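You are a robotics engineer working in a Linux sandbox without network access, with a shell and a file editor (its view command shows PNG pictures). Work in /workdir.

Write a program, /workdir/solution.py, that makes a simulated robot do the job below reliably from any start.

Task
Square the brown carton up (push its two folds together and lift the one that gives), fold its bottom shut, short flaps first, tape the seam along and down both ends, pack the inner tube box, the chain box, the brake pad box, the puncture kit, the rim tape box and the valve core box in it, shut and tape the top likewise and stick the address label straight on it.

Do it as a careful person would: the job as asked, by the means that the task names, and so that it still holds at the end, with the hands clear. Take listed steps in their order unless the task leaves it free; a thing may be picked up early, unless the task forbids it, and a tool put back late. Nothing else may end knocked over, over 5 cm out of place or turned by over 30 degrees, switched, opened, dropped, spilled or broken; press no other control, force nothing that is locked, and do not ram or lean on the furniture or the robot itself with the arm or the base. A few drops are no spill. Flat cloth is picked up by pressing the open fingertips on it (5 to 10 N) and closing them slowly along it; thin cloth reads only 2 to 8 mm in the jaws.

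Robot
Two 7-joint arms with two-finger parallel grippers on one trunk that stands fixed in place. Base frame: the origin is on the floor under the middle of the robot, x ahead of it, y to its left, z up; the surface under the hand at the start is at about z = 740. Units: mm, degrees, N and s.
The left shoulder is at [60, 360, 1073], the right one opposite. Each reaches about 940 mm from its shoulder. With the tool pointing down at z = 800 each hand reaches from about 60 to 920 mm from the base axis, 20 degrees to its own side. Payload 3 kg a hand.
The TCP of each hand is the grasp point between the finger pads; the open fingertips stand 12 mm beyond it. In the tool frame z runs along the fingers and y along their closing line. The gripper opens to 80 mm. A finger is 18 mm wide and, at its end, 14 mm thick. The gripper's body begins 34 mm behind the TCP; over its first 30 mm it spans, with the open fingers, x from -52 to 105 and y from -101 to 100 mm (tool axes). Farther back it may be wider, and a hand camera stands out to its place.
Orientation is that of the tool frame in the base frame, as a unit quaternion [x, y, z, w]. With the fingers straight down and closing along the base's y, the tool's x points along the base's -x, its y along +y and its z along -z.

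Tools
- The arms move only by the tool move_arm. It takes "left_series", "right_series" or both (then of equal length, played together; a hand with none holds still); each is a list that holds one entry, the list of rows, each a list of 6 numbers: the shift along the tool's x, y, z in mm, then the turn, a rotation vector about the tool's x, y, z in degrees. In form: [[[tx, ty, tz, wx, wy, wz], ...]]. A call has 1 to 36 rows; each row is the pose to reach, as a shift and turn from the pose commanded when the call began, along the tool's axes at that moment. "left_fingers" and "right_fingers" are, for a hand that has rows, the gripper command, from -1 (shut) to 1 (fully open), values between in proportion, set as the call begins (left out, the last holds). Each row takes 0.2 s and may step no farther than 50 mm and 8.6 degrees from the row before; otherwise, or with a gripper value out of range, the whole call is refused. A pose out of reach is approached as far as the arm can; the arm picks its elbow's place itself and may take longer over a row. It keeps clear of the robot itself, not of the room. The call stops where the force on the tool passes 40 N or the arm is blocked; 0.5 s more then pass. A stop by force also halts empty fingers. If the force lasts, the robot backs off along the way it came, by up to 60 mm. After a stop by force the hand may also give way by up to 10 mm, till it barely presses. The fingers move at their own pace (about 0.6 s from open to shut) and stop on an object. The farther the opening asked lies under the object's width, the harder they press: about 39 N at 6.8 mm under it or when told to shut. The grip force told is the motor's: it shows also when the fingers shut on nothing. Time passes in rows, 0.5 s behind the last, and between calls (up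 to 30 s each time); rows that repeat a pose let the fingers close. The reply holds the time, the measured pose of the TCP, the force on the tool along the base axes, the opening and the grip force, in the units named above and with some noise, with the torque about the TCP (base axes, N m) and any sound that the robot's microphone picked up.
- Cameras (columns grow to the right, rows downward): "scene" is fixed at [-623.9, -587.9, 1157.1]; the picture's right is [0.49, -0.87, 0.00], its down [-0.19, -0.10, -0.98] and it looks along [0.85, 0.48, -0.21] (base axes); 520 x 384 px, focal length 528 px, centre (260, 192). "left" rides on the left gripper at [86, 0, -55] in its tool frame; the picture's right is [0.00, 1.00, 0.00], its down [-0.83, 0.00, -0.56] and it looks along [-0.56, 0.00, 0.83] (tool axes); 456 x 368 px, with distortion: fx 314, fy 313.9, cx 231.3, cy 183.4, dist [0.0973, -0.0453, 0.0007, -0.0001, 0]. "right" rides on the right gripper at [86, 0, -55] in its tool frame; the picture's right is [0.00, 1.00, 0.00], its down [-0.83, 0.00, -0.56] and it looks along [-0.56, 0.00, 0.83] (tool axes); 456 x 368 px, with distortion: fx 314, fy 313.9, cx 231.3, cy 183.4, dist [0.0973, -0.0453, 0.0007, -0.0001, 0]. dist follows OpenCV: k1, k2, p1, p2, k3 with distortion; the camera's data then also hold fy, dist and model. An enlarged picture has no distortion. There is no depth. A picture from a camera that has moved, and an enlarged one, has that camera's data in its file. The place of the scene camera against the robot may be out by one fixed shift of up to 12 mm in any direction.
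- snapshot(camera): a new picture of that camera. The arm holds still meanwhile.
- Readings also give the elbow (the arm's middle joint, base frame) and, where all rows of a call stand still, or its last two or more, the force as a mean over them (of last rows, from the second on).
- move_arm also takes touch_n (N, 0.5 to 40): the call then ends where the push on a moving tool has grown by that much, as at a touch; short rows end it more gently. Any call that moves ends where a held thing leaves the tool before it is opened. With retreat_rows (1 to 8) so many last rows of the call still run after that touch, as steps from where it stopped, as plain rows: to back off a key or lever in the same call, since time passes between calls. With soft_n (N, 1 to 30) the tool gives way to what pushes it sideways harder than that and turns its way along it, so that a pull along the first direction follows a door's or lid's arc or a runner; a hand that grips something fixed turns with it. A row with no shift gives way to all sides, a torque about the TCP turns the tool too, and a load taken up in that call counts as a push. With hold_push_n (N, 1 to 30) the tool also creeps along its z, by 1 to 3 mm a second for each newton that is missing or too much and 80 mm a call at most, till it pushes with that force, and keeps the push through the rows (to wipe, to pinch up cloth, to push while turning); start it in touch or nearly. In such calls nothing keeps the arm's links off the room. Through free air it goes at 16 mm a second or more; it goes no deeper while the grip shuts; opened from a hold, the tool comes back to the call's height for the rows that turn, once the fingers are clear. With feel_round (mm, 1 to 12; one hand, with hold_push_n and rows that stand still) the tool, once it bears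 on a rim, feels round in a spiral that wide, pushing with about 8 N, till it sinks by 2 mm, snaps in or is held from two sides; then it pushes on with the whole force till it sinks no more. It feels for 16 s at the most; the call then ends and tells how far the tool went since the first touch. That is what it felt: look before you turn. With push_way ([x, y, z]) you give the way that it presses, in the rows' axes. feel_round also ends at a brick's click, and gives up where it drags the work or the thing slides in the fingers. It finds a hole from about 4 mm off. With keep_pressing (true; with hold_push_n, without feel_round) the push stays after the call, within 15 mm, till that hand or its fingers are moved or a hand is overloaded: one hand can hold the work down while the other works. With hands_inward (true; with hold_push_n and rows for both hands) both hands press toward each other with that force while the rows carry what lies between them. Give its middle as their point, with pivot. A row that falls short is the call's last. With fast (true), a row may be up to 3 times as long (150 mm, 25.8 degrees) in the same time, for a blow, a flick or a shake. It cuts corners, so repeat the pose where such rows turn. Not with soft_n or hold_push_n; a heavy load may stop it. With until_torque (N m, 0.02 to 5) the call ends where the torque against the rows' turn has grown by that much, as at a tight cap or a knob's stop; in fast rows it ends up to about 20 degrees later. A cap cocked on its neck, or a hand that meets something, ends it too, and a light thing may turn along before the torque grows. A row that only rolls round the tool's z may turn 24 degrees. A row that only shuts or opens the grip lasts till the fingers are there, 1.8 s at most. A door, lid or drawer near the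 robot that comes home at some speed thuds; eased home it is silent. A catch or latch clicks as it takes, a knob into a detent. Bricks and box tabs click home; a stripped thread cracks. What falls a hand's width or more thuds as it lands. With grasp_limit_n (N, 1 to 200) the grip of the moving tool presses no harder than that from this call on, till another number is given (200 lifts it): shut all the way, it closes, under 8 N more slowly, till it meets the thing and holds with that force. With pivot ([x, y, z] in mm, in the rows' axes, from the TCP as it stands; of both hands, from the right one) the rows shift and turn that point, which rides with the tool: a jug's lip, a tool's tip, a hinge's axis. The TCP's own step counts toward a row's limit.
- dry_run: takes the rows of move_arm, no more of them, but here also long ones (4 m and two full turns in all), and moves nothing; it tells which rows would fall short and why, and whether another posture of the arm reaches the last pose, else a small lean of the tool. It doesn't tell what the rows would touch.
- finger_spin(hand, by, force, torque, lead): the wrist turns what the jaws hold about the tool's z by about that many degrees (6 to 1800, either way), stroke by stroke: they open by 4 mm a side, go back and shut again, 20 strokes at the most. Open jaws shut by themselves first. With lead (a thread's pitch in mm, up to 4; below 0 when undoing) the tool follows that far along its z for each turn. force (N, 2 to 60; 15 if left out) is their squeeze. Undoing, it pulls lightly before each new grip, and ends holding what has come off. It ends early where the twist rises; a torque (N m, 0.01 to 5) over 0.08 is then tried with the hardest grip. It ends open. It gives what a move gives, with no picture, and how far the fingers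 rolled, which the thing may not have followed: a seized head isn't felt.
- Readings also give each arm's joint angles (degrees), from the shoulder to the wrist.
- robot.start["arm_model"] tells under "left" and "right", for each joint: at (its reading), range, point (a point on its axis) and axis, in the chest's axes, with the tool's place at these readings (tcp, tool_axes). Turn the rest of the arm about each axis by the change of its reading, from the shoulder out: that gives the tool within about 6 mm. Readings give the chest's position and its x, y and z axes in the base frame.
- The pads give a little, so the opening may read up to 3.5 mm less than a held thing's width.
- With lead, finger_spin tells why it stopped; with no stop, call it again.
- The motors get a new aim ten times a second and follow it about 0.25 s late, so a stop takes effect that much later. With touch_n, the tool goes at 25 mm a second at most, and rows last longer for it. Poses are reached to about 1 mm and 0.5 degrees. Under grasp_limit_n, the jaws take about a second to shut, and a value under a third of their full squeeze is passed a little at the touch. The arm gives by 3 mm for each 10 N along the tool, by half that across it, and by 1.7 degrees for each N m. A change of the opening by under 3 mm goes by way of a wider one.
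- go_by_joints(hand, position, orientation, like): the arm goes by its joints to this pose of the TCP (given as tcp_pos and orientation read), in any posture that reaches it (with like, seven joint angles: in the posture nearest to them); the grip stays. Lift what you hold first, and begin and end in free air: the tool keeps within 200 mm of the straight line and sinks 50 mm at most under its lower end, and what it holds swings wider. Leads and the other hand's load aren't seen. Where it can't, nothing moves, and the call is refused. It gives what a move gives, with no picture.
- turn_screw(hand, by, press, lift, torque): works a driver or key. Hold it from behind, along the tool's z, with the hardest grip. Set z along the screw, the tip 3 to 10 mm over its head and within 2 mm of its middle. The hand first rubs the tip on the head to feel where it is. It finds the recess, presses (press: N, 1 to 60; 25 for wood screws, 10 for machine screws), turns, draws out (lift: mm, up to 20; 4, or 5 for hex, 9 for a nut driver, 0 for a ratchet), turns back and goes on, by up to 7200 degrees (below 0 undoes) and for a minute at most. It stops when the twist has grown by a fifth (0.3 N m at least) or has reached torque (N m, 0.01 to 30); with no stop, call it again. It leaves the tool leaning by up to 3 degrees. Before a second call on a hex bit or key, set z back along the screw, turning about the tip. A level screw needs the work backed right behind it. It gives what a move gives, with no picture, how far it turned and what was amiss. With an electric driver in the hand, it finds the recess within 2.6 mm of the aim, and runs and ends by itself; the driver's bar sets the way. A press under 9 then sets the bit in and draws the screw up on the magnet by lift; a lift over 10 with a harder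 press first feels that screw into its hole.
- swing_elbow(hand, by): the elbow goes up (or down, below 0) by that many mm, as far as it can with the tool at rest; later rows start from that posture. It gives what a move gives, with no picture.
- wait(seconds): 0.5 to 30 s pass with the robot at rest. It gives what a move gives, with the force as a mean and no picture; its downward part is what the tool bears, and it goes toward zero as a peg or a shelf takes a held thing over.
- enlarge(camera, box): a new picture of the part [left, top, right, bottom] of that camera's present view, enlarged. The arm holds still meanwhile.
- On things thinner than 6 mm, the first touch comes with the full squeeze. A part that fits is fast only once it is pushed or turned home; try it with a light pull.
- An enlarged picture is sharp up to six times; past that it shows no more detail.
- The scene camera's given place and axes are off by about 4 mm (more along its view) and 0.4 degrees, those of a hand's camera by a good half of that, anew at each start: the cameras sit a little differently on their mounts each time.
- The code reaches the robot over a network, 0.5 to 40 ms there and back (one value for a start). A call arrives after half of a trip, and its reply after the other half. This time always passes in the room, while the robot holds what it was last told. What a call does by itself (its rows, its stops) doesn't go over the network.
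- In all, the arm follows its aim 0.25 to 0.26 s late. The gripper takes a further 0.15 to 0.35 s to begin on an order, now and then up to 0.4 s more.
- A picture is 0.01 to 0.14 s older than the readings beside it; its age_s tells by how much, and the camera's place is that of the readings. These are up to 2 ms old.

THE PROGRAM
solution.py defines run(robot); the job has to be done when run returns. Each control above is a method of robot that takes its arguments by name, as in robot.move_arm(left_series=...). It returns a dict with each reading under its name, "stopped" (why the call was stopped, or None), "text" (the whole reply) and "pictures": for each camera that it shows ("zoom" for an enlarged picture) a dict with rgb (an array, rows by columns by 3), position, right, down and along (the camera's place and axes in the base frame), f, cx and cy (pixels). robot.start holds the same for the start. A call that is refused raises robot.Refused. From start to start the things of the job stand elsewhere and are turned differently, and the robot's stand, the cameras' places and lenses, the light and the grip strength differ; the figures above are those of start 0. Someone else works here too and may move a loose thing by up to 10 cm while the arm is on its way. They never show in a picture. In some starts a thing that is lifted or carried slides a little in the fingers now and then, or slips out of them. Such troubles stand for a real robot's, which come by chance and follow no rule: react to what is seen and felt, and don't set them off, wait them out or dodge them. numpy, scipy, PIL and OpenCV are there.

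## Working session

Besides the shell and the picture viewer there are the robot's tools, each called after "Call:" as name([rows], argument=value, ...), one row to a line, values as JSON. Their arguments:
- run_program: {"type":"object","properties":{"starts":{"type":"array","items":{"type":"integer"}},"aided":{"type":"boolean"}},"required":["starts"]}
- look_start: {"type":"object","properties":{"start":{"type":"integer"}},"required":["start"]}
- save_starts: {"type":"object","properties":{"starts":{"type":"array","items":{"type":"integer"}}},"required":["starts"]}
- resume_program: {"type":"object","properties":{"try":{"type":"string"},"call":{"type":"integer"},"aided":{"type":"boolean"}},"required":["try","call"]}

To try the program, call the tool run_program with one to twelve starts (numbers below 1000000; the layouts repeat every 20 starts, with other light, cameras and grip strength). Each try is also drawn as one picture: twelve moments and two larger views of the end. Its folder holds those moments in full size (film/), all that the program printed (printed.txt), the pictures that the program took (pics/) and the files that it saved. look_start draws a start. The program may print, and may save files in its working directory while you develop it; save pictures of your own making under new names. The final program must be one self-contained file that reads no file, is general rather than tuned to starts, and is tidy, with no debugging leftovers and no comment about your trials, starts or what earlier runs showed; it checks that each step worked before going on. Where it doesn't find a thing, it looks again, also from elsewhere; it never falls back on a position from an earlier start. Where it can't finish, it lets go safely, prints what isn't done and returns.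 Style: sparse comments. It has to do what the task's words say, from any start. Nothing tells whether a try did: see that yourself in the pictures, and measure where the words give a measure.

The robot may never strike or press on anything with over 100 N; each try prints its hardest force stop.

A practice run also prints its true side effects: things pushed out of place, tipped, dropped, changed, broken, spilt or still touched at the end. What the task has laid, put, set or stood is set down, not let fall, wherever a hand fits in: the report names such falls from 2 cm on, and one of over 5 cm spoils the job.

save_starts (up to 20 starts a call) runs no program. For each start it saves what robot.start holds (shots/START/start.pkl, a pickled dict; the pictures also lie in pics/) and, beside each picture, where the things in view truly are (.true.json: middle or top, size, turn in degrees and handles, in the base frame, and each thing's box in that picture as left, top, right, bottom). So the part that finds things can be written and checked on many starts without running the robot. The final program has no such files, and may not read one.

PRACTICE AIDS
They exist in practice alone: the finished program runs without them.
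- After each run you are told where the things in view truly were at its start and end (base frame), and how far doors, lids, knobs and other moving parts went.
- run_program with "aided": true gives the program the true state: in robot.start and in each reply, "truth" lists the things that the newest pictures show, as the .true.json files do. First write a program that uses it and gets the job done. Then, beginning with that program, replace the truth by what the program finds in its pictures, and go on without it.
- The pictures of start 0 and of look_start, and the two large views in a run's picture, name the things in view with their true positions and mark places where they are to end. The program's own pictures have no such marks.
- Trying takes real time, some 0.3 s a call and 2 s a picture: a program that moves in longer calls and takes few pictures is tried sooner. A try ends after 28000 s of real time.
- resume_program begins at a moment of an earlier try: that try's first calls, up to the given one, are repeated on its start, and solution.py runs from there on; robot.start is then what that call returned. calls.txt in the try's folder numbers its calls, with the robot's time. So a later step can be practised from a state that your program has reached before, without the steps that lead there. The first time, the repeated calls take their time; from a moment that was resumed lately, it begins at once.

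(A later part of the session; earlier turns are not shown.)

```bash
cd /workdir; wc -l src/*.py; cat src/f_job.py | sed -n 1,420p
```

```text
  156 src/a_geom.py
  301 src/b_arm.py
  220 src/c_vision.py
  214 src/d_things.py
  195 src/e_poses.py
  843 src/f_job.py
   12 src/z_run.py
 1941 total


# ---------------------------------------------------------------- the job

SURVEY = (((440, 330), (440, -300)), ((680, 330), (680, -300)), ((680, 20), None), ((440, 20), None))
SPLAYED, SHUT = -66, 64
FOOT = wire(block((-113.5, 113.5), (-78.5, 78.5), (10,)), 14)
FLAT_MIDDLE = -75 * Y


def place_of(pose):
    return vec(*pose[0][:2], bearing(pose[1][:, 0]))


def hands_at(carton):
    """The hands that take the +y and the -y side of the flat or lying carton."""
    return HANDS if carton[1][1, 1] > -0.4 else HANDS[::-1]


def askew(carton, hands):
    return abs(wrap(place_of(carton)[2] + 180 * (hands != HANDS)))


def box_solid(p):
    return solid(spot(*p[:3]), (-p[3] / 2, p[3] / 2), (-p[4] / 2, p[4] / 2), (0, p[5]))


def feeder_solid(label):
    return solid(spot(*label), (-57, 85), (-60, 60), (0, 75))


def carton_solids(carton, rim, flaps):
    found = [solid(carton, (-114, 114), (-79, 79), (0, rim))]
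    for (kind, side), a in zip(FLAPS, flaps):
        hinge, out, along, face = flap_frame(kind, side, rim, a)
        half = 108 if kind == 'long' else 73
        flap = mul(carton, (hinge, np.column_stack([np.cross(along, face), along, face])))
        found.append(solid(flap, (-half, half), (0, 76), (0, 4)))
    return found


class Job:
    """What is known about the bench, and the steps. Each step looks before it acts and may be run again."""

    def __init__(self, robot):
        self.bot = Robot(robot)
        self.flat = self.tube = self.carton = self.gun = self.label = self.leaflet = self.edge = None
        self.rim, self.flaps = RIM_BOTTOM_UP, vec(0, 0, 0, 0)
        self.goods, self.fallen = {}, set()
        self.gun_home = self.handle = None
        self.troubled = 0  # how often the present step has failed
        self.clamped, self.held = False, {}  # held: by hand, the pose and opening with which its load is put back

    # ---- looking

    def scan(self, offset=(0, 0)):
        views = []
        for targets in SURVEY:
            poses = {hand: camera_pose(vec(*np.add(xy, offset), TABLE), -X, 14 + (xy[0] - 440) / 22, 495)
                     for hand, xy in zip(HANDS, targets) if xy}
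            self.bot.travel(**poses, gaps=80)
            views += [self.bot.look(hand) for hand in poses]
        return views

    def seek(self, what, finder, *sources):
        """What the finder makes of the first set of views in which it finds the thing."""
        for source in sources:
            found = finder(source())
            if found is not None:
                return found
        raise Failed(f'the {what} is not to be seen')

    def look_around(self, pose, height, turn=0, distance=430):
        """Pictures from both hands, one on each side of something of that height."""
        poses = [camera_pose(up(pose, height / 2)[0], side * heading(90 + turn), 36, distance) for side in (1, -1)]
        self.bot.travel(*poses, gaps=80)
        for hand in HANDS:
            self.bot.unwind(hand)
        return [self.bot.look(hand) for hand in HANDS]

    def around(self, pose, height):
        return [functools.partial(self.look_around, pose, height, *case) for case in ((0, 430), (-25, 480), (20, 480))]

    def see_flat(self):
        self.flat = spot(*self.seek('flat carton', lambda views: find_flat(views, self.flat[0][:2]),
                                    *self.around((apply(self.flat, FLAT_MIDDLE), None), 0), self.scan))

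    def see_carton(self):
        p = self.seek('carton', lambda views: find_carton(views, self.rim, place_of(self.carton), self.flaps),
                      *self.around(self.carton, self.rim + 40))
        self.carton, self.shear, self.flaps = spot(*p[:3]), p[3], p[4:]

    def is_free(self, p, name):
        """Whether a box could stand at p, given the other things on the bench."""
        return (p[0] > self.edge - 20 and np.linalg.norm(p[:2] - self.flat[0][:2]) < 620
                and clearance(vec(*p[:2], TABLE + 10)[None], self.solids(name, carton=True)) > 4)

    def close_in(self, what, hand, place, finder, grasp, height, gap):
        """Hovers over a loose thing until it is seen twice in one place, and returns that."""
        def hover(dz, opening):
            pose = grasp(place)
            over = up(pose, dz)
            while clearance(hand_points(over, opening), self.solids(what, carton=True)) < 0:
                over = up(over, 40)
            self.bot.travel(**{hand: over}, gaps=opening, then={hand: [pose]})
            return [self.bot.look(hand)]
        for looks in range(6):
            before, place = place, self.seek(what, lambda views: finder(views, place),
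                                             lambda: hover(height, gap), lambda: hover(300, 80), self.scan)
            if looks and np.linalg.norm(place[:2] - before[:2]) < 6:
                return place
        raise Failed(f'the {what} is not seen twice in one place')

    def survey(self):
        scans = [functools.cache(functools.partial(self.scan, offset)) for offset in ((0, 0), (-70, 90), (60, -70))]
        self.edge = find_edge(scans[0]())
        self.flat = spot(*self.seek('flat carton', find_flat, *scans))
        self.gun = self.seek('tape gun', find_gun, *scans)
        self.label = self.seek('address label', find_label, *scans)
        self.leaflet = find_leaflet(scans[0](), self.flat[0][:2] + (290, -40))
        self.goods = {}
        for name in sorted(GOODS, key=lambda name: (GOODS[name][1] is None, -GOODS[name][0][0])):
            self.goods[name] = self.seek(name, lambda views: find_box(views, name, lambda p: self.is_free(p, name)), *scans)

    # ---- planning

    def solids(self, but=None, carton=False):
        """The things that stand on the bench."""
        gun = gun_pose(self.gun)
        found = [box_solid(p) for name, p in self.goods.items() if name != but]
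        found.append(feeder_solid(self.label))
        if but != 'tape gun':
            found += [solid(gun, (-295, -163), (19, 41), (-30, 13)), solid(gun, (-70, 14), (-14, 22), (-30, 28)),
                      solid(gun, (-175, -60), (15, 75), (-30, -26)), solid(gun, (-105, -105), (57, 57), (-30, 28), 52.5)]
        if self.leaflet is not None:
            found.append(solid(mul(spot(*self.leaflet), (0 * Z, rot(Y, 36))), (0, 200), (-230, 230), (0, 330)))
        if carton and self.carton is None:
            found.append(solid(self.flat, (-127, 127), (-260, 110), (0, 20)))
        elif carton:
            found += carton_solids(self.carton, self.rim, self.flaps)
        return found

    def best_place(self, places, work, hands=HANDS, more=lambda place: 0):
        """Of (cost, place) pairs, the place at which the hands reach the poses of `work` with the most room."""
        places, solids = sorted(places, key=lambda pair: pair[0])[:400], self.solids()
        strain = sum(self.bot.arm[hand].postures([mul(place, pose) for _, place in places for pose in poses])[1]
                     .reshape(len(places), -1).max(1) for hand, poses in zip(hands, work))
        points = np.vstack([hand_points(pose, 80) for poses in work for pose in poses])

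        def troubles(place):
            yield crowding(apply(place, points), solids)
            yield more(place)
        return choose([(cost + extra, place) for (cost, place), extra in zip(places, strain)], troubles)[1]

    def plan(self, now, yaws, work, more=lambda place: 0):
        """A free place on the bench for the standing carton, near `now`."""
        solids = self.solids()
        places = [spot(x, y, yaw) for x in np.arange(max(self.edge + 60, 380), 660, 22) for y in range(-132, 201, 22) for yaw in yaws]
        return self.best_place([(0.01 * np.linalg.norm(place[0] - now[0]) + crowding(apply(place, FOOT), solids, 20)
                                 + max(0, self.edge + 5 - apply(place, FOOT)[:, 0].min()) / 6, place) for place in places], work, more=more)

    def plan_drag(self):
        """The way along which to slide the flat carton so that the fingers get at its folds."""
        flat, solids, foot = self.flat, self.solids(), underside(0, 0)
        room = min(clearance(apply(flat, foot), solids), 10)

        def way(goal):
            return [between(flat, goal, k, FLAT_MIDDLE) for k in np.linspace(0, 1, 6)]

        def troubles(goal):
            yield max(0, self.edge + 30 - apply(goal, block((0,), (-260, 110), (0,)))[:, 0].min()) / 3
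            yield from (max(0, room - clearance(apply(place, foot), solids)) ** 2 for place in way(goal)[::-1])
            yield self.plan_touch(goal)[0] + askew(goal, hands_at(flat)) / 12
        moves = itertools.product(range(-60, 61, 20), range(-48, 49, 12), range(-18, 19, 6))
        return way(choose([(4 * any((dx, dy, turn)) + np.hypot(dx, dy) / 25 + abs(turn) / 15,
                            touch(apply(flat, FLAT_MIDDLE) + (dx, dy, 0), rot(Z, turn) @ flat[1], FLAT_MIDDLE))
                           for dx, dy, turn in moves], troubles)[1])

    def plan_tube(self, touches):
        """Where the carton is to lie once it is squared."""
        flat, solids, foot = self.flat, self.solids(), underside(90, 0)
        places = [mul(flat, spot(dx, dy, turn, 0)) for dx in range(-150, 151, 25) for dy in range(-175, -24, 25) for turn in range(-63, 64, 9)]
        places = [(np.linalg.norm(place[0] - apply(flat, -80 * Y)) / 60 + angle(place[1].T @ flat[1]) / 40 + askew(place, hands_at(flat)) / 12
                   + crowding(apply(place, foot), solids)
                   + max(0, self.edge + 70 - place[0][0]) / 3, place) for place in places]
        work = joined(both(on_fold, (*touches, *LOWERING[0]), (*touches, *LOWERING[-1])), both(on_tube, (-18, (-30, -30))))
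        passing = [(a, np.vstack([underside(a, tip), *(hand_points(on_fold(side, *touches, a, tip, 0), 50 - 30 * side) for side in (1, -1))]))
                   for a, tip, _ in opening_steps()[10::3]]
        return self.best_place(places, work, hands_at(flat),
                               lambda place: max(crowding(apply(sliding(flat, place, a), points), solids, 8) for a, points in passing))

    def plan_touch(self, flat):
        """The cost of, and the place and twist for, the fingers at the folds of the flat carton."""
        solids = self.solids()

        def crowded(touches):
            for side, gap, weight in ((-1, 80, 0.5), (1, 40, 0.25)):
                yield crowding(hand_points(mul(flat, on_fold(side, *touches, 2, 0, -6)), gap), solids, 10) * weight
        return choose([(abs(x + 10) / 30 + abs(twist) / 15, (x, twist)) for x in (-40, -25, -10, 15, 40) for twist in (-50, -25, 0, 25, 50)], crowded)

    def station(self):
        """The place at which the long flaps are folded and the seam is taped."""
        rim = self.rim
        work = joined(both(on_end, (-20, rim - 27, 15)), both(on_long, (rim, min(self.flaps[2:]), 0, 30), (rim, 90)),
                      [[on_seam(rim, 0), beside_seam(rim, 0)],
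                       [taping(rim, *case) for case in ((150, 63, 0), (140, -52, 0), (-127, -60, 56), (-160, 83, 20))]])
        hand = hand_points(self.gun_grasp(self.gun), 55)
        gun = apply(mul(taping(rim, 145, -52, 0), inv(GUN_GRIP)), np.vstack([disc(0, 0, 15, (-28, 28)), disc(-105, 57, 53, (-28, 28))]))
        solids = self.solids()

        def more(place):
            return (crowding(hand, [solid(place, (-114, 114), (-79, 79), (0, rim + 60))], 20) + crowding(apply(place, gun), solids)
                    + abs(bearing(place[1][:, 0]) - 36) / 8)
        return self.plan(self.carton, range(18, 55, 6), work, more)

    # ---- taking and leaving things

    def squeeze(self):
        """The force with which the hands press toward each other."""
        bot = self.bot
        return (bot.force('left') - bot.force('right')) @ unit(bot.aim['left'][0] - bot.aim['right'][0]) / 2

    def clamp(self, carton, grip, later, hands=HANDS, gap=80, lift=0):
        """Takes the carton between both hands with grip(side, press), and returns their poses in its frame."""
        def at(press, dz=0):
            return dict(zip(hands, carried(both(grip, (press,)), up(carton, dz))))
        self.bot.travel(**{hand: poses[0] for hand, poses in at(-18).items()}, gaps=gap,
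                        then=dict(zip(hands, carried(both(grip, (2,)), carton, *later))))
        press, dz = 2, 0
        while press < 16:
            self.bot.move(**at(press, dz), step=8, hold=2)
            self.clamped = self.squeeze() > 4
            if self.squeeze() < 11:
                press += (13.5 - self.squeeze()) / 3.2
            elif dz < lift:
                dz = lift
            else:
                return both(grip, (press,))
        raise Failed('the hands do not get hold of the carton')

    def bear(self, *ways, **options):
        """Moves the hands that hold the carton."""
        self.bot.move(*ways, **options)
        if self.squeeze() < 2.5:
            self.clamped = False
            raise Failed('the carton has slipped out of the hands')

    def set_down(self, place, held, clear):
        self.bot.move(*carried(held, up(place, 7)), step=20)
        self.bot.move(*carried(held, place), step=3, hold=1)
        self.clamped = False
        self.bot.move(*carried(clear, place), step=7)

    def drag(self, way):
        """Slides the flat carton with the fingertips pressed on it."""
        bot, hands = self.bot, hands_at(self.flat)

        def on(presses, *places):
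            return {hand: [mul(place, on_flat(side, press)) for place in places] for hand, side, press in zip(hands, (1, -1), presses)}
        presses = np.zeros(2)
        bot.travel(**{hand: poses[0] for hand, poses in on(presses - 25, self.flat).items()}, gaps=80, then=on(presses, *way))
        for _ in range(3):
            bot.move(**on(presses, self.flat), step=6, hold=2)
            presses += [(6 - bot.force(hand)[2]) / 3.3 for hand in hands]
        bot.move(**on(presses, *way), step=10, turn=3, hold=1)
        self.flat = way[-1]
        bot.move(**on(presses - 30, self.flat), step=15)

    def carry(self, goal):
        def grip(side, press):
            return on_end(side, press, self.rim - 27, 15)
        way = [between(self.carton, goal, k) for k in np.linspace(0, 1, 8)]
        lift = 7 if clearance(np.vstack([apply(place, FOOT) for place in way]), self.solids()) > 8 else 68
        held = self.clamp(self.carton, grip, [up(way[4], lift), goal])
        self.bear(*carried(held, *(up(place, lift) for place in way)), step=20)
        self.carton = goal
        self.set_down(goal, held, both(grip, (-20,)))

    def sweep(self, pose, cases, **options):
        self.bot.move(*carried(both(pose, *cases), self.carton), **options)

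    def start_at(self, pose, first, last, gap):
        begins, ends = zip(*carried(both(pose, first, last), self.carton))
        self.bot.travel(*begins, gaps=gap, then={hand: [end] for hand, end in zip(HANDS, ends)})

    def reach(self, what, hand, grasp, opening):
        bot = self.bot
        bot.travel(**{hand: up(grasp, 45)}, gaps=opening)
        bot.move(**{hand: grasp}, step=8, touch_n=9)
        if bot.pose(hand)[0][2] > grasp[0][2] + 6:
            raise Failed(f'the fingers do not get round the {what}')

    def grip(self, what, hand, width, opening):
        self.bot.move(gaps={hand: 0}, hold=5)
        if abs(self.bot.gap(hand) - width) > 4.5:
            self.bot.move(gaps={hand: opening}, hold=3)
            raise Failed(f'the {what} is not in the hand')

    def put(self, hand, pose, opening, leeway=np.inf, touch_n=3.5):
        """Lowers what the hand holds until it touches, and leaves it there."""
        bot = self.bot
        bot.travel(**{hand: up(pose, 50)}, then={hand: [pose]} if hand == 'left' else None)
        bot.move(**{hand: up(pose, -10)}, step=4, touch_n=touch_n)
        if bot.pose(hand)[0][2] - pose[0][2] > leeway:
            raise Failed('something is in the way')
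        bot.move(gaps={hand: opening}, hold=3)
        del self.held[hand]
        bot.move(**{hand: up(bot.aim[hand], 110)}, step=30)

    def let_go(self):
        """Sets down what the hands hold and draws them back from the work."""
        bot = self.bot
        for hand in HANDS:
            bot.settle(hand)
        if self.clamped:
            self.clamped = False
            bot.move(*(up(bot.aim[hand], -200) for hand in HANDS), step=5, touch_n=6)
            apart = 22 * unit(bot.aim['left'][0] - bot.aim['right'][0])
            bot.move(shift(bot.aim['left'], apart), shift(bot.aim['right'], -apart), step=8)
        back = [shift(pose, -20 * pose[1][:, 2] * (hand not in self.held)) for hand, pose in bot.aim.items()]
        levels = bot.above + 40, bot.above + (200 if 'right' in self.held else 40)
        for hand, pose, z in zip(HANDS[::-1], back[::-1], levels[::-1]):
            with contextlib.suppress(Short):
                bot.move(**{hand: [pose, at_height(pose, max(pose[0][2], z))]}, step=20)
        if 'left' in self.held:
            self.put('left', *self.held['left'])
        if 'right' in self.held:
            self.put_gun_back()

    # ---- the steps

    def plan_clamp(self, tube):
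        """The cost and the rolls of the two hands for taking the lying carton by its ends."""
        solids, plans = self.solids(), []
        for hand, side in zip(hands_at(tube), (1, -1)):
            def troubles(roll):
                pose = mul(tube, on_tube(side, -18, (roll, roll)))
                yield crowding(hand_points(pose, 72), solids)
                yield self.bot.arm[hand].strain([pose])[0]
            plans.append(choose([(abs(roll + 35) / 6, roll) for roll in (-35, -25, -15, -45)], troubles))
        costs, rolls = zip(*plans)
        return sum(costs), rolls

    def square(self):
        """Pushes the two folds together, lifts the one that gives, and presses past square so that it stays."""
        if self.tube is not None:
            p = find_tube(self.look_around(self.tube, 157), place_of(self.tube))
            if p is not None and abs(p[3]) < 35:
                self.tube, self.shear = spot(*p[:3]), p[3]
                return
            self.tube = None
        self.see_flat()
        way = self.plan_drag()
        if not is_near(way[-1], self.flat, 5, 3):
            self.drag(way)
            self.see_flat()
        bot, flat, hands = self.bot, self.flat, hands_at(self.flat)
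        touches = self.plan_touch(flat)[1]
        tube = self.plan_tube(touches)

        def folds(*cases, slid=0):
            return {hand: [mul(sliding(flat, tube, case[0] + 90 * slid), on_fold(side, *touches, *case)) for case in cases]
                    for hand, side in zip(hands, (1, -1))}
        opening, lowering = folds(*opening_steps()[::3]), folds(*LOWERING, slid=1)
        # Coming from over the carton, the fingers can't land on something that lies beside a fold.
        bot.travel(**{hand: poses[0] for hand, poses in folds((2, 0, 12, 60)).items()}, gaps=dict(zip(hands, (40, 80))),
                   then={hand: opening[hand] + lowering[hand] for hand in hands})
        seen, share = fit([(v, v.card, flat_model) for v in map(bot.look, HANDS)], place_of(flat), (15, 15, 10))
        if self.troubled < 2 and (share < 0.3 or (np.abs((seen - place_of(flat))[:2] @ flat[1][:2, :2]) > (25, 12)).any()):
            raise Failed('the flat carton has been moved')
        bot.move(**folds((2, 0, 12, 14), (2, 0, -7, 14), (2, 0, -7, 8)), step=12)
        bot.move(**folds((2, 0, -7)), step=4, hold=1)
        bot.move(**folds((2, 0, 7)), step=2, hold=2)
        squeeze = min(side * bot.force(hand) @ flat[1][:, 1] for hand, side in zip(hands, (1, -1)))
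        if squeeze < 4:
            raise Failed('the fingers do not bear on the two folds')
        # Squeezed too lightly, the carton rises like a plate instead of opening.
        press = 7 + max(0, 22 - squeeze) / 3.2
        bot.move(**folds((2, 0, press)), step=2, hold=2)
        self.tube, bot.above = tube, TABLE + 190
        bot.move(**folds(*opening_steps(press)), step=10, hold=2)
        bot.move(**lowering, step=10, hold=2)
        plus, minus = folds((92, 5, -10), (92, 5, -12, 8), (92, 5, -70, 50), slid=1).values()
        bot.move(**dict(zip(hands, (plus[0], minus[1]))), step=4)
        bot.move(**dict(zip(hands, (up(plus[0], 100), minus[2]))))
        self.see_tube()
        if abs(self.shear) > 35:
            raise Failed('the carton does not stay open')

    def see_tube(self):
        p = self.seek('squared carton', lambda views: find_tube(views, place_of(self.tube)), *self.around(self.tube, 157))
        self.tube, self.shear = spot(*p[:3]), p[3]

    def tube_at(self, height, aside=0):
        return mul(self.tube, ((height * sin(self.shear) + aside) * Y, np.eye(3)))

    def make_room(self):
        """Pushes the lying carton aside where a hand could not get at its end."""
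        foot = wire(block((-125, 125), (-114, 114), (10,)), 20)

        def troubles(aside):
            yield crowding(apply(self.tube_at(0, aside), foot), self.solids(), 5)
            yield self.plan_clamp(self.tube_at(TUBE_GRIP, aside))[0]
        aside = choose([(8 * (aside != 0) + abs(aside) / 15, aside) for aside in range(-80, 81, 20)], troubles)[1]
        if aside:
            side = -np.sign(aside)
            hand = hands_at(self.tube)[int(side < 0)]
            push = [mul(self.tube_at(130), touch(vec(0, side * (113.5 - press), 130), lean(side * Y, 22), (-9, 0, 12)))
                    for press in (-25, abs(aside), abs(aside) - 25)]
            self.bot.travel(**{hand: push[0]}, gaps=72, then={hand: push})
            self.bot.move(**{hand: push}, step=8)
            self.tube = self.tube_at(0, aside)
            self.see_tube()

    def stand_up(self):
        """Stands the tube on its top flaps."""
        if self.carton is not None:
            return
        self.make_room()
        tube = self.tube_at(TUBE_GRIP)
```

```bash
cd /workdir; cat src/f_job.py | sed -n 420,900p
```

```text
        tube = self.tube_at(TUBE_GRIP)
        hands, rolls = hands_at(tube), self.plan_clamp(tube)[1]
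        order = 1 if hands == HANDS else -1
        standing = mul((0 * Z, rot(Z, 90 - 90 * order)), TUBE_STANDING)
        work = joined(carried(both(on_tube, (-15, rolls)), standing)[::order], both(on_short, (self.rim, 0), (self.rim, 170)),
                      both(on_end, (-20, self.rim - 27, 15)))
        goal = self.plan(tube, range(72, 97, 8), work)
        grip = TUBE_GRIP * Z, np.eye(3)
        ends = mul(tube, grip), mul(mul(goal, standing), grip)
        way = [mul(at_height(between(*ends, k), TABLE + 215), inv(grip)) for k in np.linspace(0, 1, 13)]
        held = self.clamp(tube, lambda side, press: on_tube(side, press, rolls), [*way[::4], mul(goal, standing)], hands, 72, 20)[::order]
        self.bot.above = TABLE + 280
        self.bear(*carried(held, *way), step=25, turn=5)
        self.carton = goal
        self.set_down(mul(goal, standing), held, both(on_tube, (-20, rolls))[::order])
        self.see_carton()

    def fold_shorts(self):
        """Bends both short flaps in so far that they stay down."""
        rim, end = self.rim, 170 if self.rim == RIM_BOTTOM_UP else 135
        begin = round(min(self.flaps[:2])) if min(self.flaps[:2]) < -15 else 0
        self.start_at(on_short, (rim, begin, 0, 20), (rim, end), 80)
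        self.sweep(on_short, [(rim, a) for a in (*range(begin, 0, 8), *range(5, end, 10), end)], step=10, hold=2)
        self.sweep(on_short, [(rim, a) for a in range(end, 69, -15)], step=20)
        self.flaps[:2] = 90 if rim == RIM_BOTTOM_UP else 70
        self.see_carton()
        if min(self.flaps[:2]) < 50:
            raise Failed('the short flaps do not stay down')

    def to_station(self):
        goal = self.station()
        if not is_near(goal, self.carton, 20, 5):
            self.carry(goal)
            self.see_carton()

    def fold_longs(self):
        """Folds both long flaps over the short ones; they spring back about half way."""
        bot, rim, carton = self.bot, self.rim, self.carton
        begin = [round(a) if a < -15 else 0 for a in self.flaps[2:]]

        def arc(side, a):
            return [mul(carton, on_long(side, rim, b)) for b in (*range(a, 0, 8), *range(0, 91, 10))]
        if self.flaps[2] > -35 or self.flaps[3] > 15:
            self.start_at(on_long, (rim, min(begin), 0, 20), (rim, 90), 60)
            bot.move(arc(1, min(begin)), arc(-1, min(begin)), step=10, hold=2)
        else:
            # The goods keep the short flaps from being bent far in, so one hand holds them down at first.
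            bot.travel(mul(carton, on_shorts(40)), mul(carton, on_long(-1, rim, begin[1], 0, 30)), gaps={'left': 80, 'right': 60},
                       then={'left': arc(1, begin[0])[::4], 'right': arc(-1, begin[0])[::4]})
            bot.move(left=mul(carton, on_shorts(-4)), step=12, hold=1)
            bot.move(right=arc(-1, begin[1]) + [mul(carton, on_long(-1, rim, 90, -3.5))], step=10, hold=2)
            beside = mul(carton, on_long(1, rim, begin[0], 0, 30))
            bot.move(left=[mul(carton, on_shorts(90)), up(beside, 100), beside], gaps=60)
            bot.move(left=arc(1, begin[0]), step=10, hold=2)
        # A crease that was bent outward before needs longer to set.
        self.sweep(on_long, [(rim, 90, -3.5)], hold=2 if rim == RIM_BOTTOM_UP else 30)
        self.sweep(on_long, [(rim, 70), (rim, 50), (rim, 30), (rim, 30, 20)], step=15)
        self.flaps[2:] = 42
        self.see_carton()
        if min(self.flaps[2:]) < 28:
            raise Failed('the long flaps do not stay in')

    def gun_grasp(self, p):
        """The hand on the gun's handle, rolled so far that its body clears the label feeder."""
        options = [(roll / 4, mul(gun_pose(p), (GUN_GRIP[0], rot(X, -roll) @ GUN_GRIP[1]))) for roll in (4, 8, 12, 16)]
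        return choose(options, lambda pose: [crowding(hand_points(pose, 55), [feeder_solid(self.label)], 6)])[1]

    def stand_by(self):
        self.bot.travel(left=camera_pose(up(self.carton, 100)[0], Y, 36, 430))

    def see_gun(self):
        self.gun = self.close_in('tape gun', 'right', self.gun, find_gun, self.gun_grasp, 110, 50)

    def slide_gun(self, goal):
        """Slides the lying gun with the fingertips pressed on its roll."""
        bot = self.bot
        begin, end = (mul(gun_pose(p), touch(vec(-105, 57, 24), DOWN)) for p in (self.gun, goal))
        bot.travel(right=up(begin, 20), gaps=60, then={'right': [begin, end]})
        bot.move(right=up(begin, -10), step=4, touch_n=3)
        level = bot.pose('right')[0][2] - 2.5
        for pose in (begin, end):
            bot.move(right=at_height(pose, level), step=4, turn=2, hold=2)
        bot.move(right=up(end, 40), step=15)
        self.gun = goal.copy()

    def take_gun(self):
        bot, home = self.bot, self.gun if self.gun_home is None else self.gun_home
        self.stand_by()
        self.see_gun()
        cramped = self.troubled > 1 or clearance(hand_points(self.gun_grasp(self.gun), 66), [feeder_solid(self.label)]) < 2
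        if cramped and not self.gun[3] and not is_near(gun_pose(self.gun), gun_pose(home), 12, 4):
            self.slide_gun(home)
            self.see_gun()
        if self.gun_home is None:
            self.gun_home = vec(*self.gun[:3], 0, 0)
        grasp, ahead, pitch = self.gun_grasp(self.gun), gun_pose(self.gun)[1][:, 0], self.gun[3]
        self.reach('tape gun', 'right', shift(grasp, -9 * ahead), 50)
        # With a finger set against the tape roll, the handle does not twist so easily.
        bot.move(gaps={'right': 30}, hold=2)
        grasp = shift(grasp, 4 * ahead)
        bot.move(right=grasp, step=5)
        self.grip('tape gun', 'right', 22.5, 50)
        head = mul(spot(*self.gun[:3]), (16 * X, np.eye(3)))
        self.gun = self.gun_home
        self.held['right'] = self.gun_grasp(self.gun_home), 55
        self.handle = handle_edge(bot.look('right'), bot.pose('right'))

        def tipped(a):
            held, straight = mul(inv(mul(head, (0 * Z, rot(Y, pitch)))), grasp), shift(GUN_GRIP, vec(-12, 0, 30))
            return mul(up((head[0], head[1] @ rot(Y, a)), 2 + a / 10), between(held, straight, np.interp(a - pitch, (6, 22), (0, 1))))
        # Held level, the gun would droop between the fingers, so it is first tipped up on its head.
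        way = [tipped(pitch + a) for a in (1, 3, *range(6, 43, 4)) if pitch + a < 43 or a < 23]
        bot.move(right=way + eased(way[-1], (grasp[0] + 300 * Z, tipped(55)[1]), 10))

    def droop(self):
        """How far the gun has turned between the fingers since it was picked up."""
        edge = handle_edge(self.bot.look('right'), self.bot.pose('right'))
        droop = 0.85 * np.degrees(np.arctan2(self.handle[2] - edge[2], edge[0]))
        if abs(droop) > 13:
            raise Failed('the tape gun has turned in the fingers')
        return droop

    def put_gun_back(self):
        bot = self.bot
        if self.gun_home is None:
            return
        self.stand_by()
        if 'right' not in self.held and self.gun is not self.gun_home:
            self.take_gun()
        if 'right' in self.held:
            place, opening = self.held['right']
            if 'right' in bot.stuck:
                bot.prepare('right', [up(place, 300), place])
            for dz in (300, 50):
                bot.move(right=eased(bot.aim['right'], up(place, dz), 18))
            self.put('right', place, opening, touch_n=6)
        self.gun_home = None

    def hold_flaps(self):
        """Presses both long flaps flat with the left hand, closing the fingers so that they don't slide."""
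        bot, begin = self.bot, np.clip(min(self.flaps[2:]) - 2, 34, 50)
        r = (35 + 3.5 * cos(begin)) / sin(begin)
        bot.travel(left=mul(self.carton, on_seam(self.rim, 80)), gaps=80)
        for a in (begin, 54, 65, 77):
            dz = r * cos(a) + 3.5 * sin(a) - 3.5 - 1.5 * (a > begin)
            bot.move(left=mul(self.carton, on_seam(self.rim, dz)), gaps=2 * (75 - r * sin(a) + 3.5 * cos(a)))
        bot.move(left=mul(self.carton, on_seam(self.rim, -6)), gaps=2 * (75 - r), step=3, hold=2)

    def lay_tape(self):
        """Rolls the tape up the far end, along the seam and down the near end, and cuts it there."""
        bot, rim, carton = self.bot, self.rim, self.carton
        bot.move(right=eased(bot.aim['right'], mul(carton, shift(taping(rim, 160, 63, 0), -70 * Y)), 20))
        self.hold_flaps()
        roller = Roller(bot, carton, rim, self.droop())
        roller.go(150, 30, 0, step=25)
        roller.go(142, -43, 0, step=25)
        roller.go(131, -43, 0)
        # The tape sticks from about 4 N on, and little more than that turns the handle in the fingers.
        roller.follow((0, 0), 0, 6, lambda x, z: roller.feeds or roller.presses(4.4, 1.1))
        roller.follow((0, 0), 8, 4.5, lambda x, z: z > -9)
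        if not roller.feeds:
            raise Failed('the tape does not stick')
        wall = min(roller.at[0], 118)
        roller.follow((0, 90), 4, 4.5, lambda x, z: x < wall - 16)
        roller.follow((90, 90), 9, 8, lambda x, z: x < wall - 36)
        aside = vec(-40, 110, rim + 83), lean(heading(45), 20)
        bot.move(left=[up(bot.aim['left'], 60), mul(carton, aside), mul(carton, beside_seam(rim, 40))])
        bot.move(left=[mul(carton, beside_seam(rim, dz)) for dz in (8, 4, 1, -2, -7)], gaps=50, step=12, hold=1)
        for x, tilt in ((40, 0), (0, 10), (-35, 25), (-65, 42), (-90, 56)):
            roller.advance(roller.at[0] - x, 8, tilt, step=8)
        roller.advance(5, 6)
        top = roller.at[1]
        roller.follow((90, 180), 5, 5, lambda x, z: z < top - 6)
        # The gun's head would hook on the rim of the wall, so it passes that with a gap.
        wall = roller.at[0]
        for x, z in ((wall - 10, top - 12), (wall - 10, top - 32), (wall - 1, top - 32)):
            roller.go(x, z, 56, step=8)
        roller.normal = 180
        roller.follow((180, 180), 0, 6, lambda x, z: roller.presses(4.6, 0.5))
        roller.follow((180, 180), 7, 5.5, lambda x, z: z < top - 64)
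        for tilt in range(48, 19, -4):
            roller.advance(0, 5, tilt, turn=2)
            if bot.heard('snap') or np.linalg.norm(roller.push) > 13:
                break
        roller.go(*roller.at - (25, 0), roller.tilt, step=5)
        roller.go(-165, 83, 20, step=15)
        bot.move(left=up(bot.aim['left'], 80))

    def tape(self):
        """Tapes the seam; a strip that turns out incomplete gets another one over it."""
        if min(self.flaps[2:]) < 33:
            self.fold_longs()
        if min(self.flaps[2:]) < SHUT or not self.is_taped():
            if self.troubled:
                self.to_station()
            self.take_gun()
            self.lay_tape()
            self.flaps[:] = 90
            self.put_gun_back()
            if not self.is_taped():
                raise Failed('the tape does not run along the seam and down both ends')
        self.see_carton()
        if min(self.flaps[2:]) < SHUT:
            raise Failed('the tape does not hold the flaps shut')
        with contextlib.suppress(Failed):
            self.attempt('put the tape gun back', self.put_gun_back, 3)

    def is_taped(self):
        views = self.look_around(self.carton, self.rim, place_of(self.carton)[2] - 78, 400)
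        return tape_contrast(views, self.carton, self.rim) > 0.1

    def turn_over(self):
        """Turns the carton upright, and sets it down where the goods can be reached beside its open flaps."""
        rim, stay = RIM_UPRIGHT, (0 * Z, np.eye(3))
        if self.rim == rim:
            return

        def turning(k, press=-15):
            carton, tilt = flipping(stay, stay, k)
            return carried(both(on_end, (press, END_GRIP, tilt)), up(carton, {0: END_GRIP - 190, 1: -11 - END_GRIP}.get(k, 0)))
        self.carry(self.plan(self.carton, range(78, 103, 12), joined(both(on_end, (-20, self.rim - 27, 15)), turning(0), turning(0.5))))
        self.see_carton()
        work = joined(turning(1), both(in_flap, ('long', 0, 12), ('long', 115), ('short', 0, 12), ('short', 120)), both(on_short, (rim, SPLAYED, 0, 20), (rim, 135)),
                      [[box_release(name, size) for name, (size, _) in GOODS.items()][::2], []])
        grasps = [self.grasps(name, p) for name, p in self.goods.items()]

        def in_the_way(place):
            solids = carton_solids(place, rim, [SPLAYED - 6] * 4)
            return sum(choose(options, lambda option: [crowding(option[1], solids, 25)])[0] for options in grasps) / 2
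        goal = self.plan(self.carton, range(66, 103, 12), work, in_the_way)
        held = self.clamp(self.carton, lambda side, press: on_end(side, press, END_GRIP, 54), [])
        press = 113.5 - apply(held[0][0], (-9, 0, 12))[0]
        way = [carried(both(on_end, (press, END_GRIP, tilt)), carton)
               for carton, tilt in (flipping(self.carton, goal, k) for k in np.linspace(0, 1, 25))]
        self.bear(*joined(*way), turn=6)
        self.carton, self.rim, self.flaps, self.bot.above = goal, rim, vec(0, 0, 0, 0), TABLE + 205
        self.set_down(mul(goal, (178 * Z, rot(X, 180))), *(both(on_end, (p, END_GRIP, 116)) for p in (press, -25)))
        self.see_carton()

    def splay(self):
        """Bends the top flaps outward, out of the way of the hand."""
        for kind, end in (('long', 115), ('short', 120)):
            self.start_at(in_flap, (kind, 0, 12), (kind, end), 26)
            self.sweep(in_flap, [(kind, a) for a in (*range(0, end, 10), end)], step=12, hold=2)
            self.sweep(in_flap, [(kind, a) for a in range(end, 40, -15)], step=25)
        self.flaps[:] = SPLAYED
        self.see_carton()
        if max(self.flaps) > -45:
            raise Failed('the top flaps do not stay open')

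    def grasps(self, name, p, pitches=(0,)):
        """The ways to take a box, as (cost, (pose, points that the hand passes)), the carton left aside."""
        size, solids, arm = p[3:], self.solids(name), self.bot.arm['left']
        cases = list(itertools.product((0, 90, 180, 270) if size[0] == size[1] else (90, 270), (0, -8, 8, -15, 15), pitches))
        poses = [mul((vec(*p[:2], TABLE + size[2] / 2), rot(Z, p[2] + turn) @ rot(Y, roll)), box_grasp(name, size, pitch))
                 for turn, roll, pitch in cases]
        strain = arm.strain([up(pose, dz) for pose in poses for dz in (0, 70)]).reshape(-1, 2).max(1)
        points = [np.vstack([hand_points(up(pose, dz), size[1] + 14) for dz in (0, 30, 60, 90)]) for pose in poses]
        return [(abs(roll) / 4 + abs(pitch) + more + crowding(option[1], solids, 8), option)
                for (_, roll, pitch), more, option in zip(cases, strain, zip(poses, points))]

    def plan_grasp(self, name, p):
        solids, arm = carton_solids(self.carton, self.rim, self.flaps), self.bot.arm['left']
        twist = arm.split(mul(self.carton, box_release(name, p[3:])))[2]
        for pitches in ((0,), (0, -8, 8, -16, 16)):
            cost, (grasp, _) = choose(self.grasps(name, p, pitches),
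                                      lambda option: [crowding(option[1], solids), abs(arm.split(option[0])[2] - twist) / 200])
            if cost < 25:
                break
        return grasp

    def see_box(self, name):
        fallen = name in self.fallen
        self.goods[name] = self.close_in(name, 'left', self.goods[name],
                                         lambda views, near: find_box(views, name, lambda p: self.is_free(p, name), near, fallen),
                                         functools.partial(self.plan_grasp, name), 150 if fallen else 45, min(80, self.goods[name][4] + 16))

    def is_packed(self, name):
        self.bot.travel(left=camera_pose(self.carton[0], self.carton[1][:, 1], 8, 400), gaps=80)
        view, hue = self.bot.look('left'), GOODS[name][1]
        inside = view.mask([apply(self.carton, block((-110, 110), (-75, 75), (0, 40)))]) * view.valid
        return ((view.hues[hue] if hue else box_score(None)(view)) * inside).sum() > 300

    def lay_flat(self, name):
        """Pushes over a box that has come to stand on its side or end."""
        p, solids = self.goods[name], self.solids(name, carton=True)
        grasp, box = self.plan_grasp(name, p), spot(*p[:3])

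        def push(side):
            # The finger rises with the box; on a level path it would only slide it.
            return [shift(grasp, box[1] @ (0, side * y, z)) for y, z in ((6, 0), (20, 9), (p[4] + 28, 9))]

        def troubles(side):
            lying = apply(box, wire(block((-p[3] / 2, p[3] / 2), (0, side * (p[4] / 2 + p[5])), (10, p[4]))))
            yield crowding(lying, solids) + max(0, self.edge + 20 - lying[:, 0].min())
            yield crowding(hand_points(push(side)[-1], p[4] + 18), solids) + self.bot.arm['left'].strain(push(side)).max()
        inward = np.sign(apply(inv(box), self.carton[0])[1])
        side = choose([(0, inward), (5, -inward)], troubles)[1]
        self.reach(name, 'left', grasp, p[4] + 18)
        self.bot.move(left=push(side), step=5, touch_n=9)
        self.bot.move(left=up(self.bot.aim['left'], 60))
        self.see_box(name)

    def pack(self, name):
        if not is_near(self.bot.aim['right'], PARKED['right'], 20, 20):
            self.bot.travel(right=PARKED['right'])
        try:
            self.see_box(name)
        except Failed:
            # A box that slipped and is nowhere on the bench may have fallen into the carton.
            if name not in self.fallen or self.bot.reply['stopped'] or not self.is_packed(name):
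                raise
        else:
            if self.goods[name][5] > GOODS[name][0][2] + 20:
                self.lay_flat(name)
            p = self.goods[name]
            grasp = self.plan_grasp(name, p)
            self.reach(name, 'left', grasp, p[4] + 18)
            self.grip(name, 'left', p[4] - 1, p[4] + 18)
            self.held['left'] = grasp, p[4] + 18
            self.put('left', mul(self.carton, box_release(name, p[3:])), p[4] + 8, 45)
        del self.goods[name]

    def take_label(self):
        bot = self.bot

        def over_label(distance):
            bot.travel(right=camera_pose(vec(*self.label[:2], LABEL_Z), -X, 25, distance), gaps=80)
            return [bot.look('right')]
        self.label = self.seek('address label', lambda views: find_label(views, self.label), lambda: over_label(260), lambda: over_label(400))
        end = mul(spot(*self.label, LABEL_Z), (-57 * X, np.eye(3)))

        def peel(slant, *cases):
            return [mul(end, on_label((x, 0, z), slant)) for x, z in cases]

        def strain(slant):
            way = peel(slant, (45, 90), (-8, 23), (14, 3))
            return bot.arm['right'].follow(bot.arm['right'].descend(way[:1], [LABEL_GRIP_SEED])[0], way)
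        slant = choose([(0, 45), (12, 36)], strain)[1]
        bot.go('right', peel(slant, (45, 90))[0], LABEL_GRIP_SEED)
        bot.move(right=peel(slant, (-8, 23), (-4, 3), (14, 3)), gaps=44, step=15)
        for x, z, gap in ((14, 3, 24), (16, 9, 14), (19, 17, 8), (27, 28, 7), (29, 31, 0)):
            bot.move(right=peel(slant, (x, z)), gaps=gap, hold=2)
        bot.move(right=peel(slant, (28, 43), (40, 73), (60, 113), (60, 220)), step=10)
        return slant

    def stick_label(self):
        """Lays the label along the seam, its far end first, and presses it down all along."""
        bot, carton, top = self.bot, self.carton, RIM_UPRIGHT + 3.5

        def lay(*cases):
            return [mul(carton, on_label((x, -33, top + z), slant, curl)) for x, z, curl in cases]

        def press(x, dz):
            return mul(carton, rest(lean(Y, 50), -19, 19, vec(x, -22, top + dz), Z))
        slant = self.take_label()
        bot.travel(left=mul(carton, (vec(37, 150, 210), lean(Y, 50))), gaps=10)
        bot.move(right=lay((13, 170, 52), (13, 100, 52)), step=25)
        bot.move(right=lay((13, 87, 52), (-11, 68, 54), (-24, 44, 58), (-28, 31, 58)), step=5, hold=1)
        bot.move(left=[mul(carton, (vec(37, 80, 170), lean(Y, 50))), press(37, 15)])
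        bot.move(left=press(37, -4), step=3, hold=1)
        bot.move(gaps={'right': 26}, hold=2)
        bot.move(right=shift(bot.aim['right'], carton[1] @ (-20, -60, 2)), step=4)
        bot.move(left=press(37, 60), right=up(bot.aim['right'], 150))

    def rub_label(self):
        views = self.look_around(self.carton, self.rim)
        p = find_label(views, place_of(self.carton), TABLE + RIM_UPRIGHT + 3.5)
        if p is None:
            raise Failed('the label is not to be seen on the carton')
        label = spot(*p[:2], place_of(self.carton)[2], TABLE + RIM_UPRIGHT + 3.5)

        def dab(x, *heights):
            return [mul(label, rest(lean(Y, 0), -19, 19, vec(x, 0, dz), Z)) for dz in heights]
        self.bot.travel(*dab(36, 40), PARKED['right'], gaps=10)
        for x in (36, 0, -36):
            self.bot.move(left=dab(x, 12, 6, 3, 1, -1, -4), step=12, hold=1)
            self.bot.move(left=dab(x, 12), step=8)
        self.see_carton()
        if abs(wrap(p[2] - place_of(self.carton)[2], 90)) > 8:
            raise Failed('the label is crooked')

    def recover(self, trouble):
        """Notes where a dropped thing has to be looked for, frees the hands and looks at the carton again."""
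        if isinstance(trouble, Dropped):
            hand = 'left' if 'left hand' in str(trouble) else 'right'
            below = self.bot.pose(hand)
            if self.held.pop(hand, None) and hand == 'right':
                self.gun = vec(*mul(below, inv(GUN_GRIP))[0][:2], self.gun[2], 0, 0)
            elif hand == 'left':
                name = next(name for name in GOODS if name in self.goods)
                self.goods[name][:2] = below[0][:2]
                self.fallen.add(name)
        self.let_go()
        if self.carton is not None:
            self.see_carton()
        elif self.tube is not None:
            with contextlib.suppress(Failed):
                self.see_tube()

    def attempt(self, name, step, tries=5):
        trouble = None
        for self.troubled in range(tries):
            try:
                if trouble:
                    self.recover(trouble)
                return step()
            except Failed as new:
                trouble = new
                print(f'{name}: {trouble}')
        with contextlib.suppress(Failed):
            self.recover(trouble)
        raise trouble

    def steps(self):
        return [('find the things', self.survey), ('square the carton', self.square), ('stand it bottom up', self.stand_up),
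                ('fold the short bottom flaps', self.fold_shorts), ('move it within reach of the tape gun', self.to_station),
                ('fold the long bottom flaps', self.fold_longs), ('tape the bottom', self.tape),
                ('turn it upright', self.turn_over), ('open the top flaps', self.splay),
                *((f'pack the {name}', functools.partial(self.pack, name)) for name in GOODS),
                ('look at the carton', self.see_carton),
                ('fold the short top flaps', self.fold_shorts), ('move it within reach of the tape gun', self.to_station),
                ('fold the long top flaps', self.fold_longs), ('tape the top', self.tape),
                ('stick the label on', self.stick_label), ('press the label down', self.rub_label)]
```

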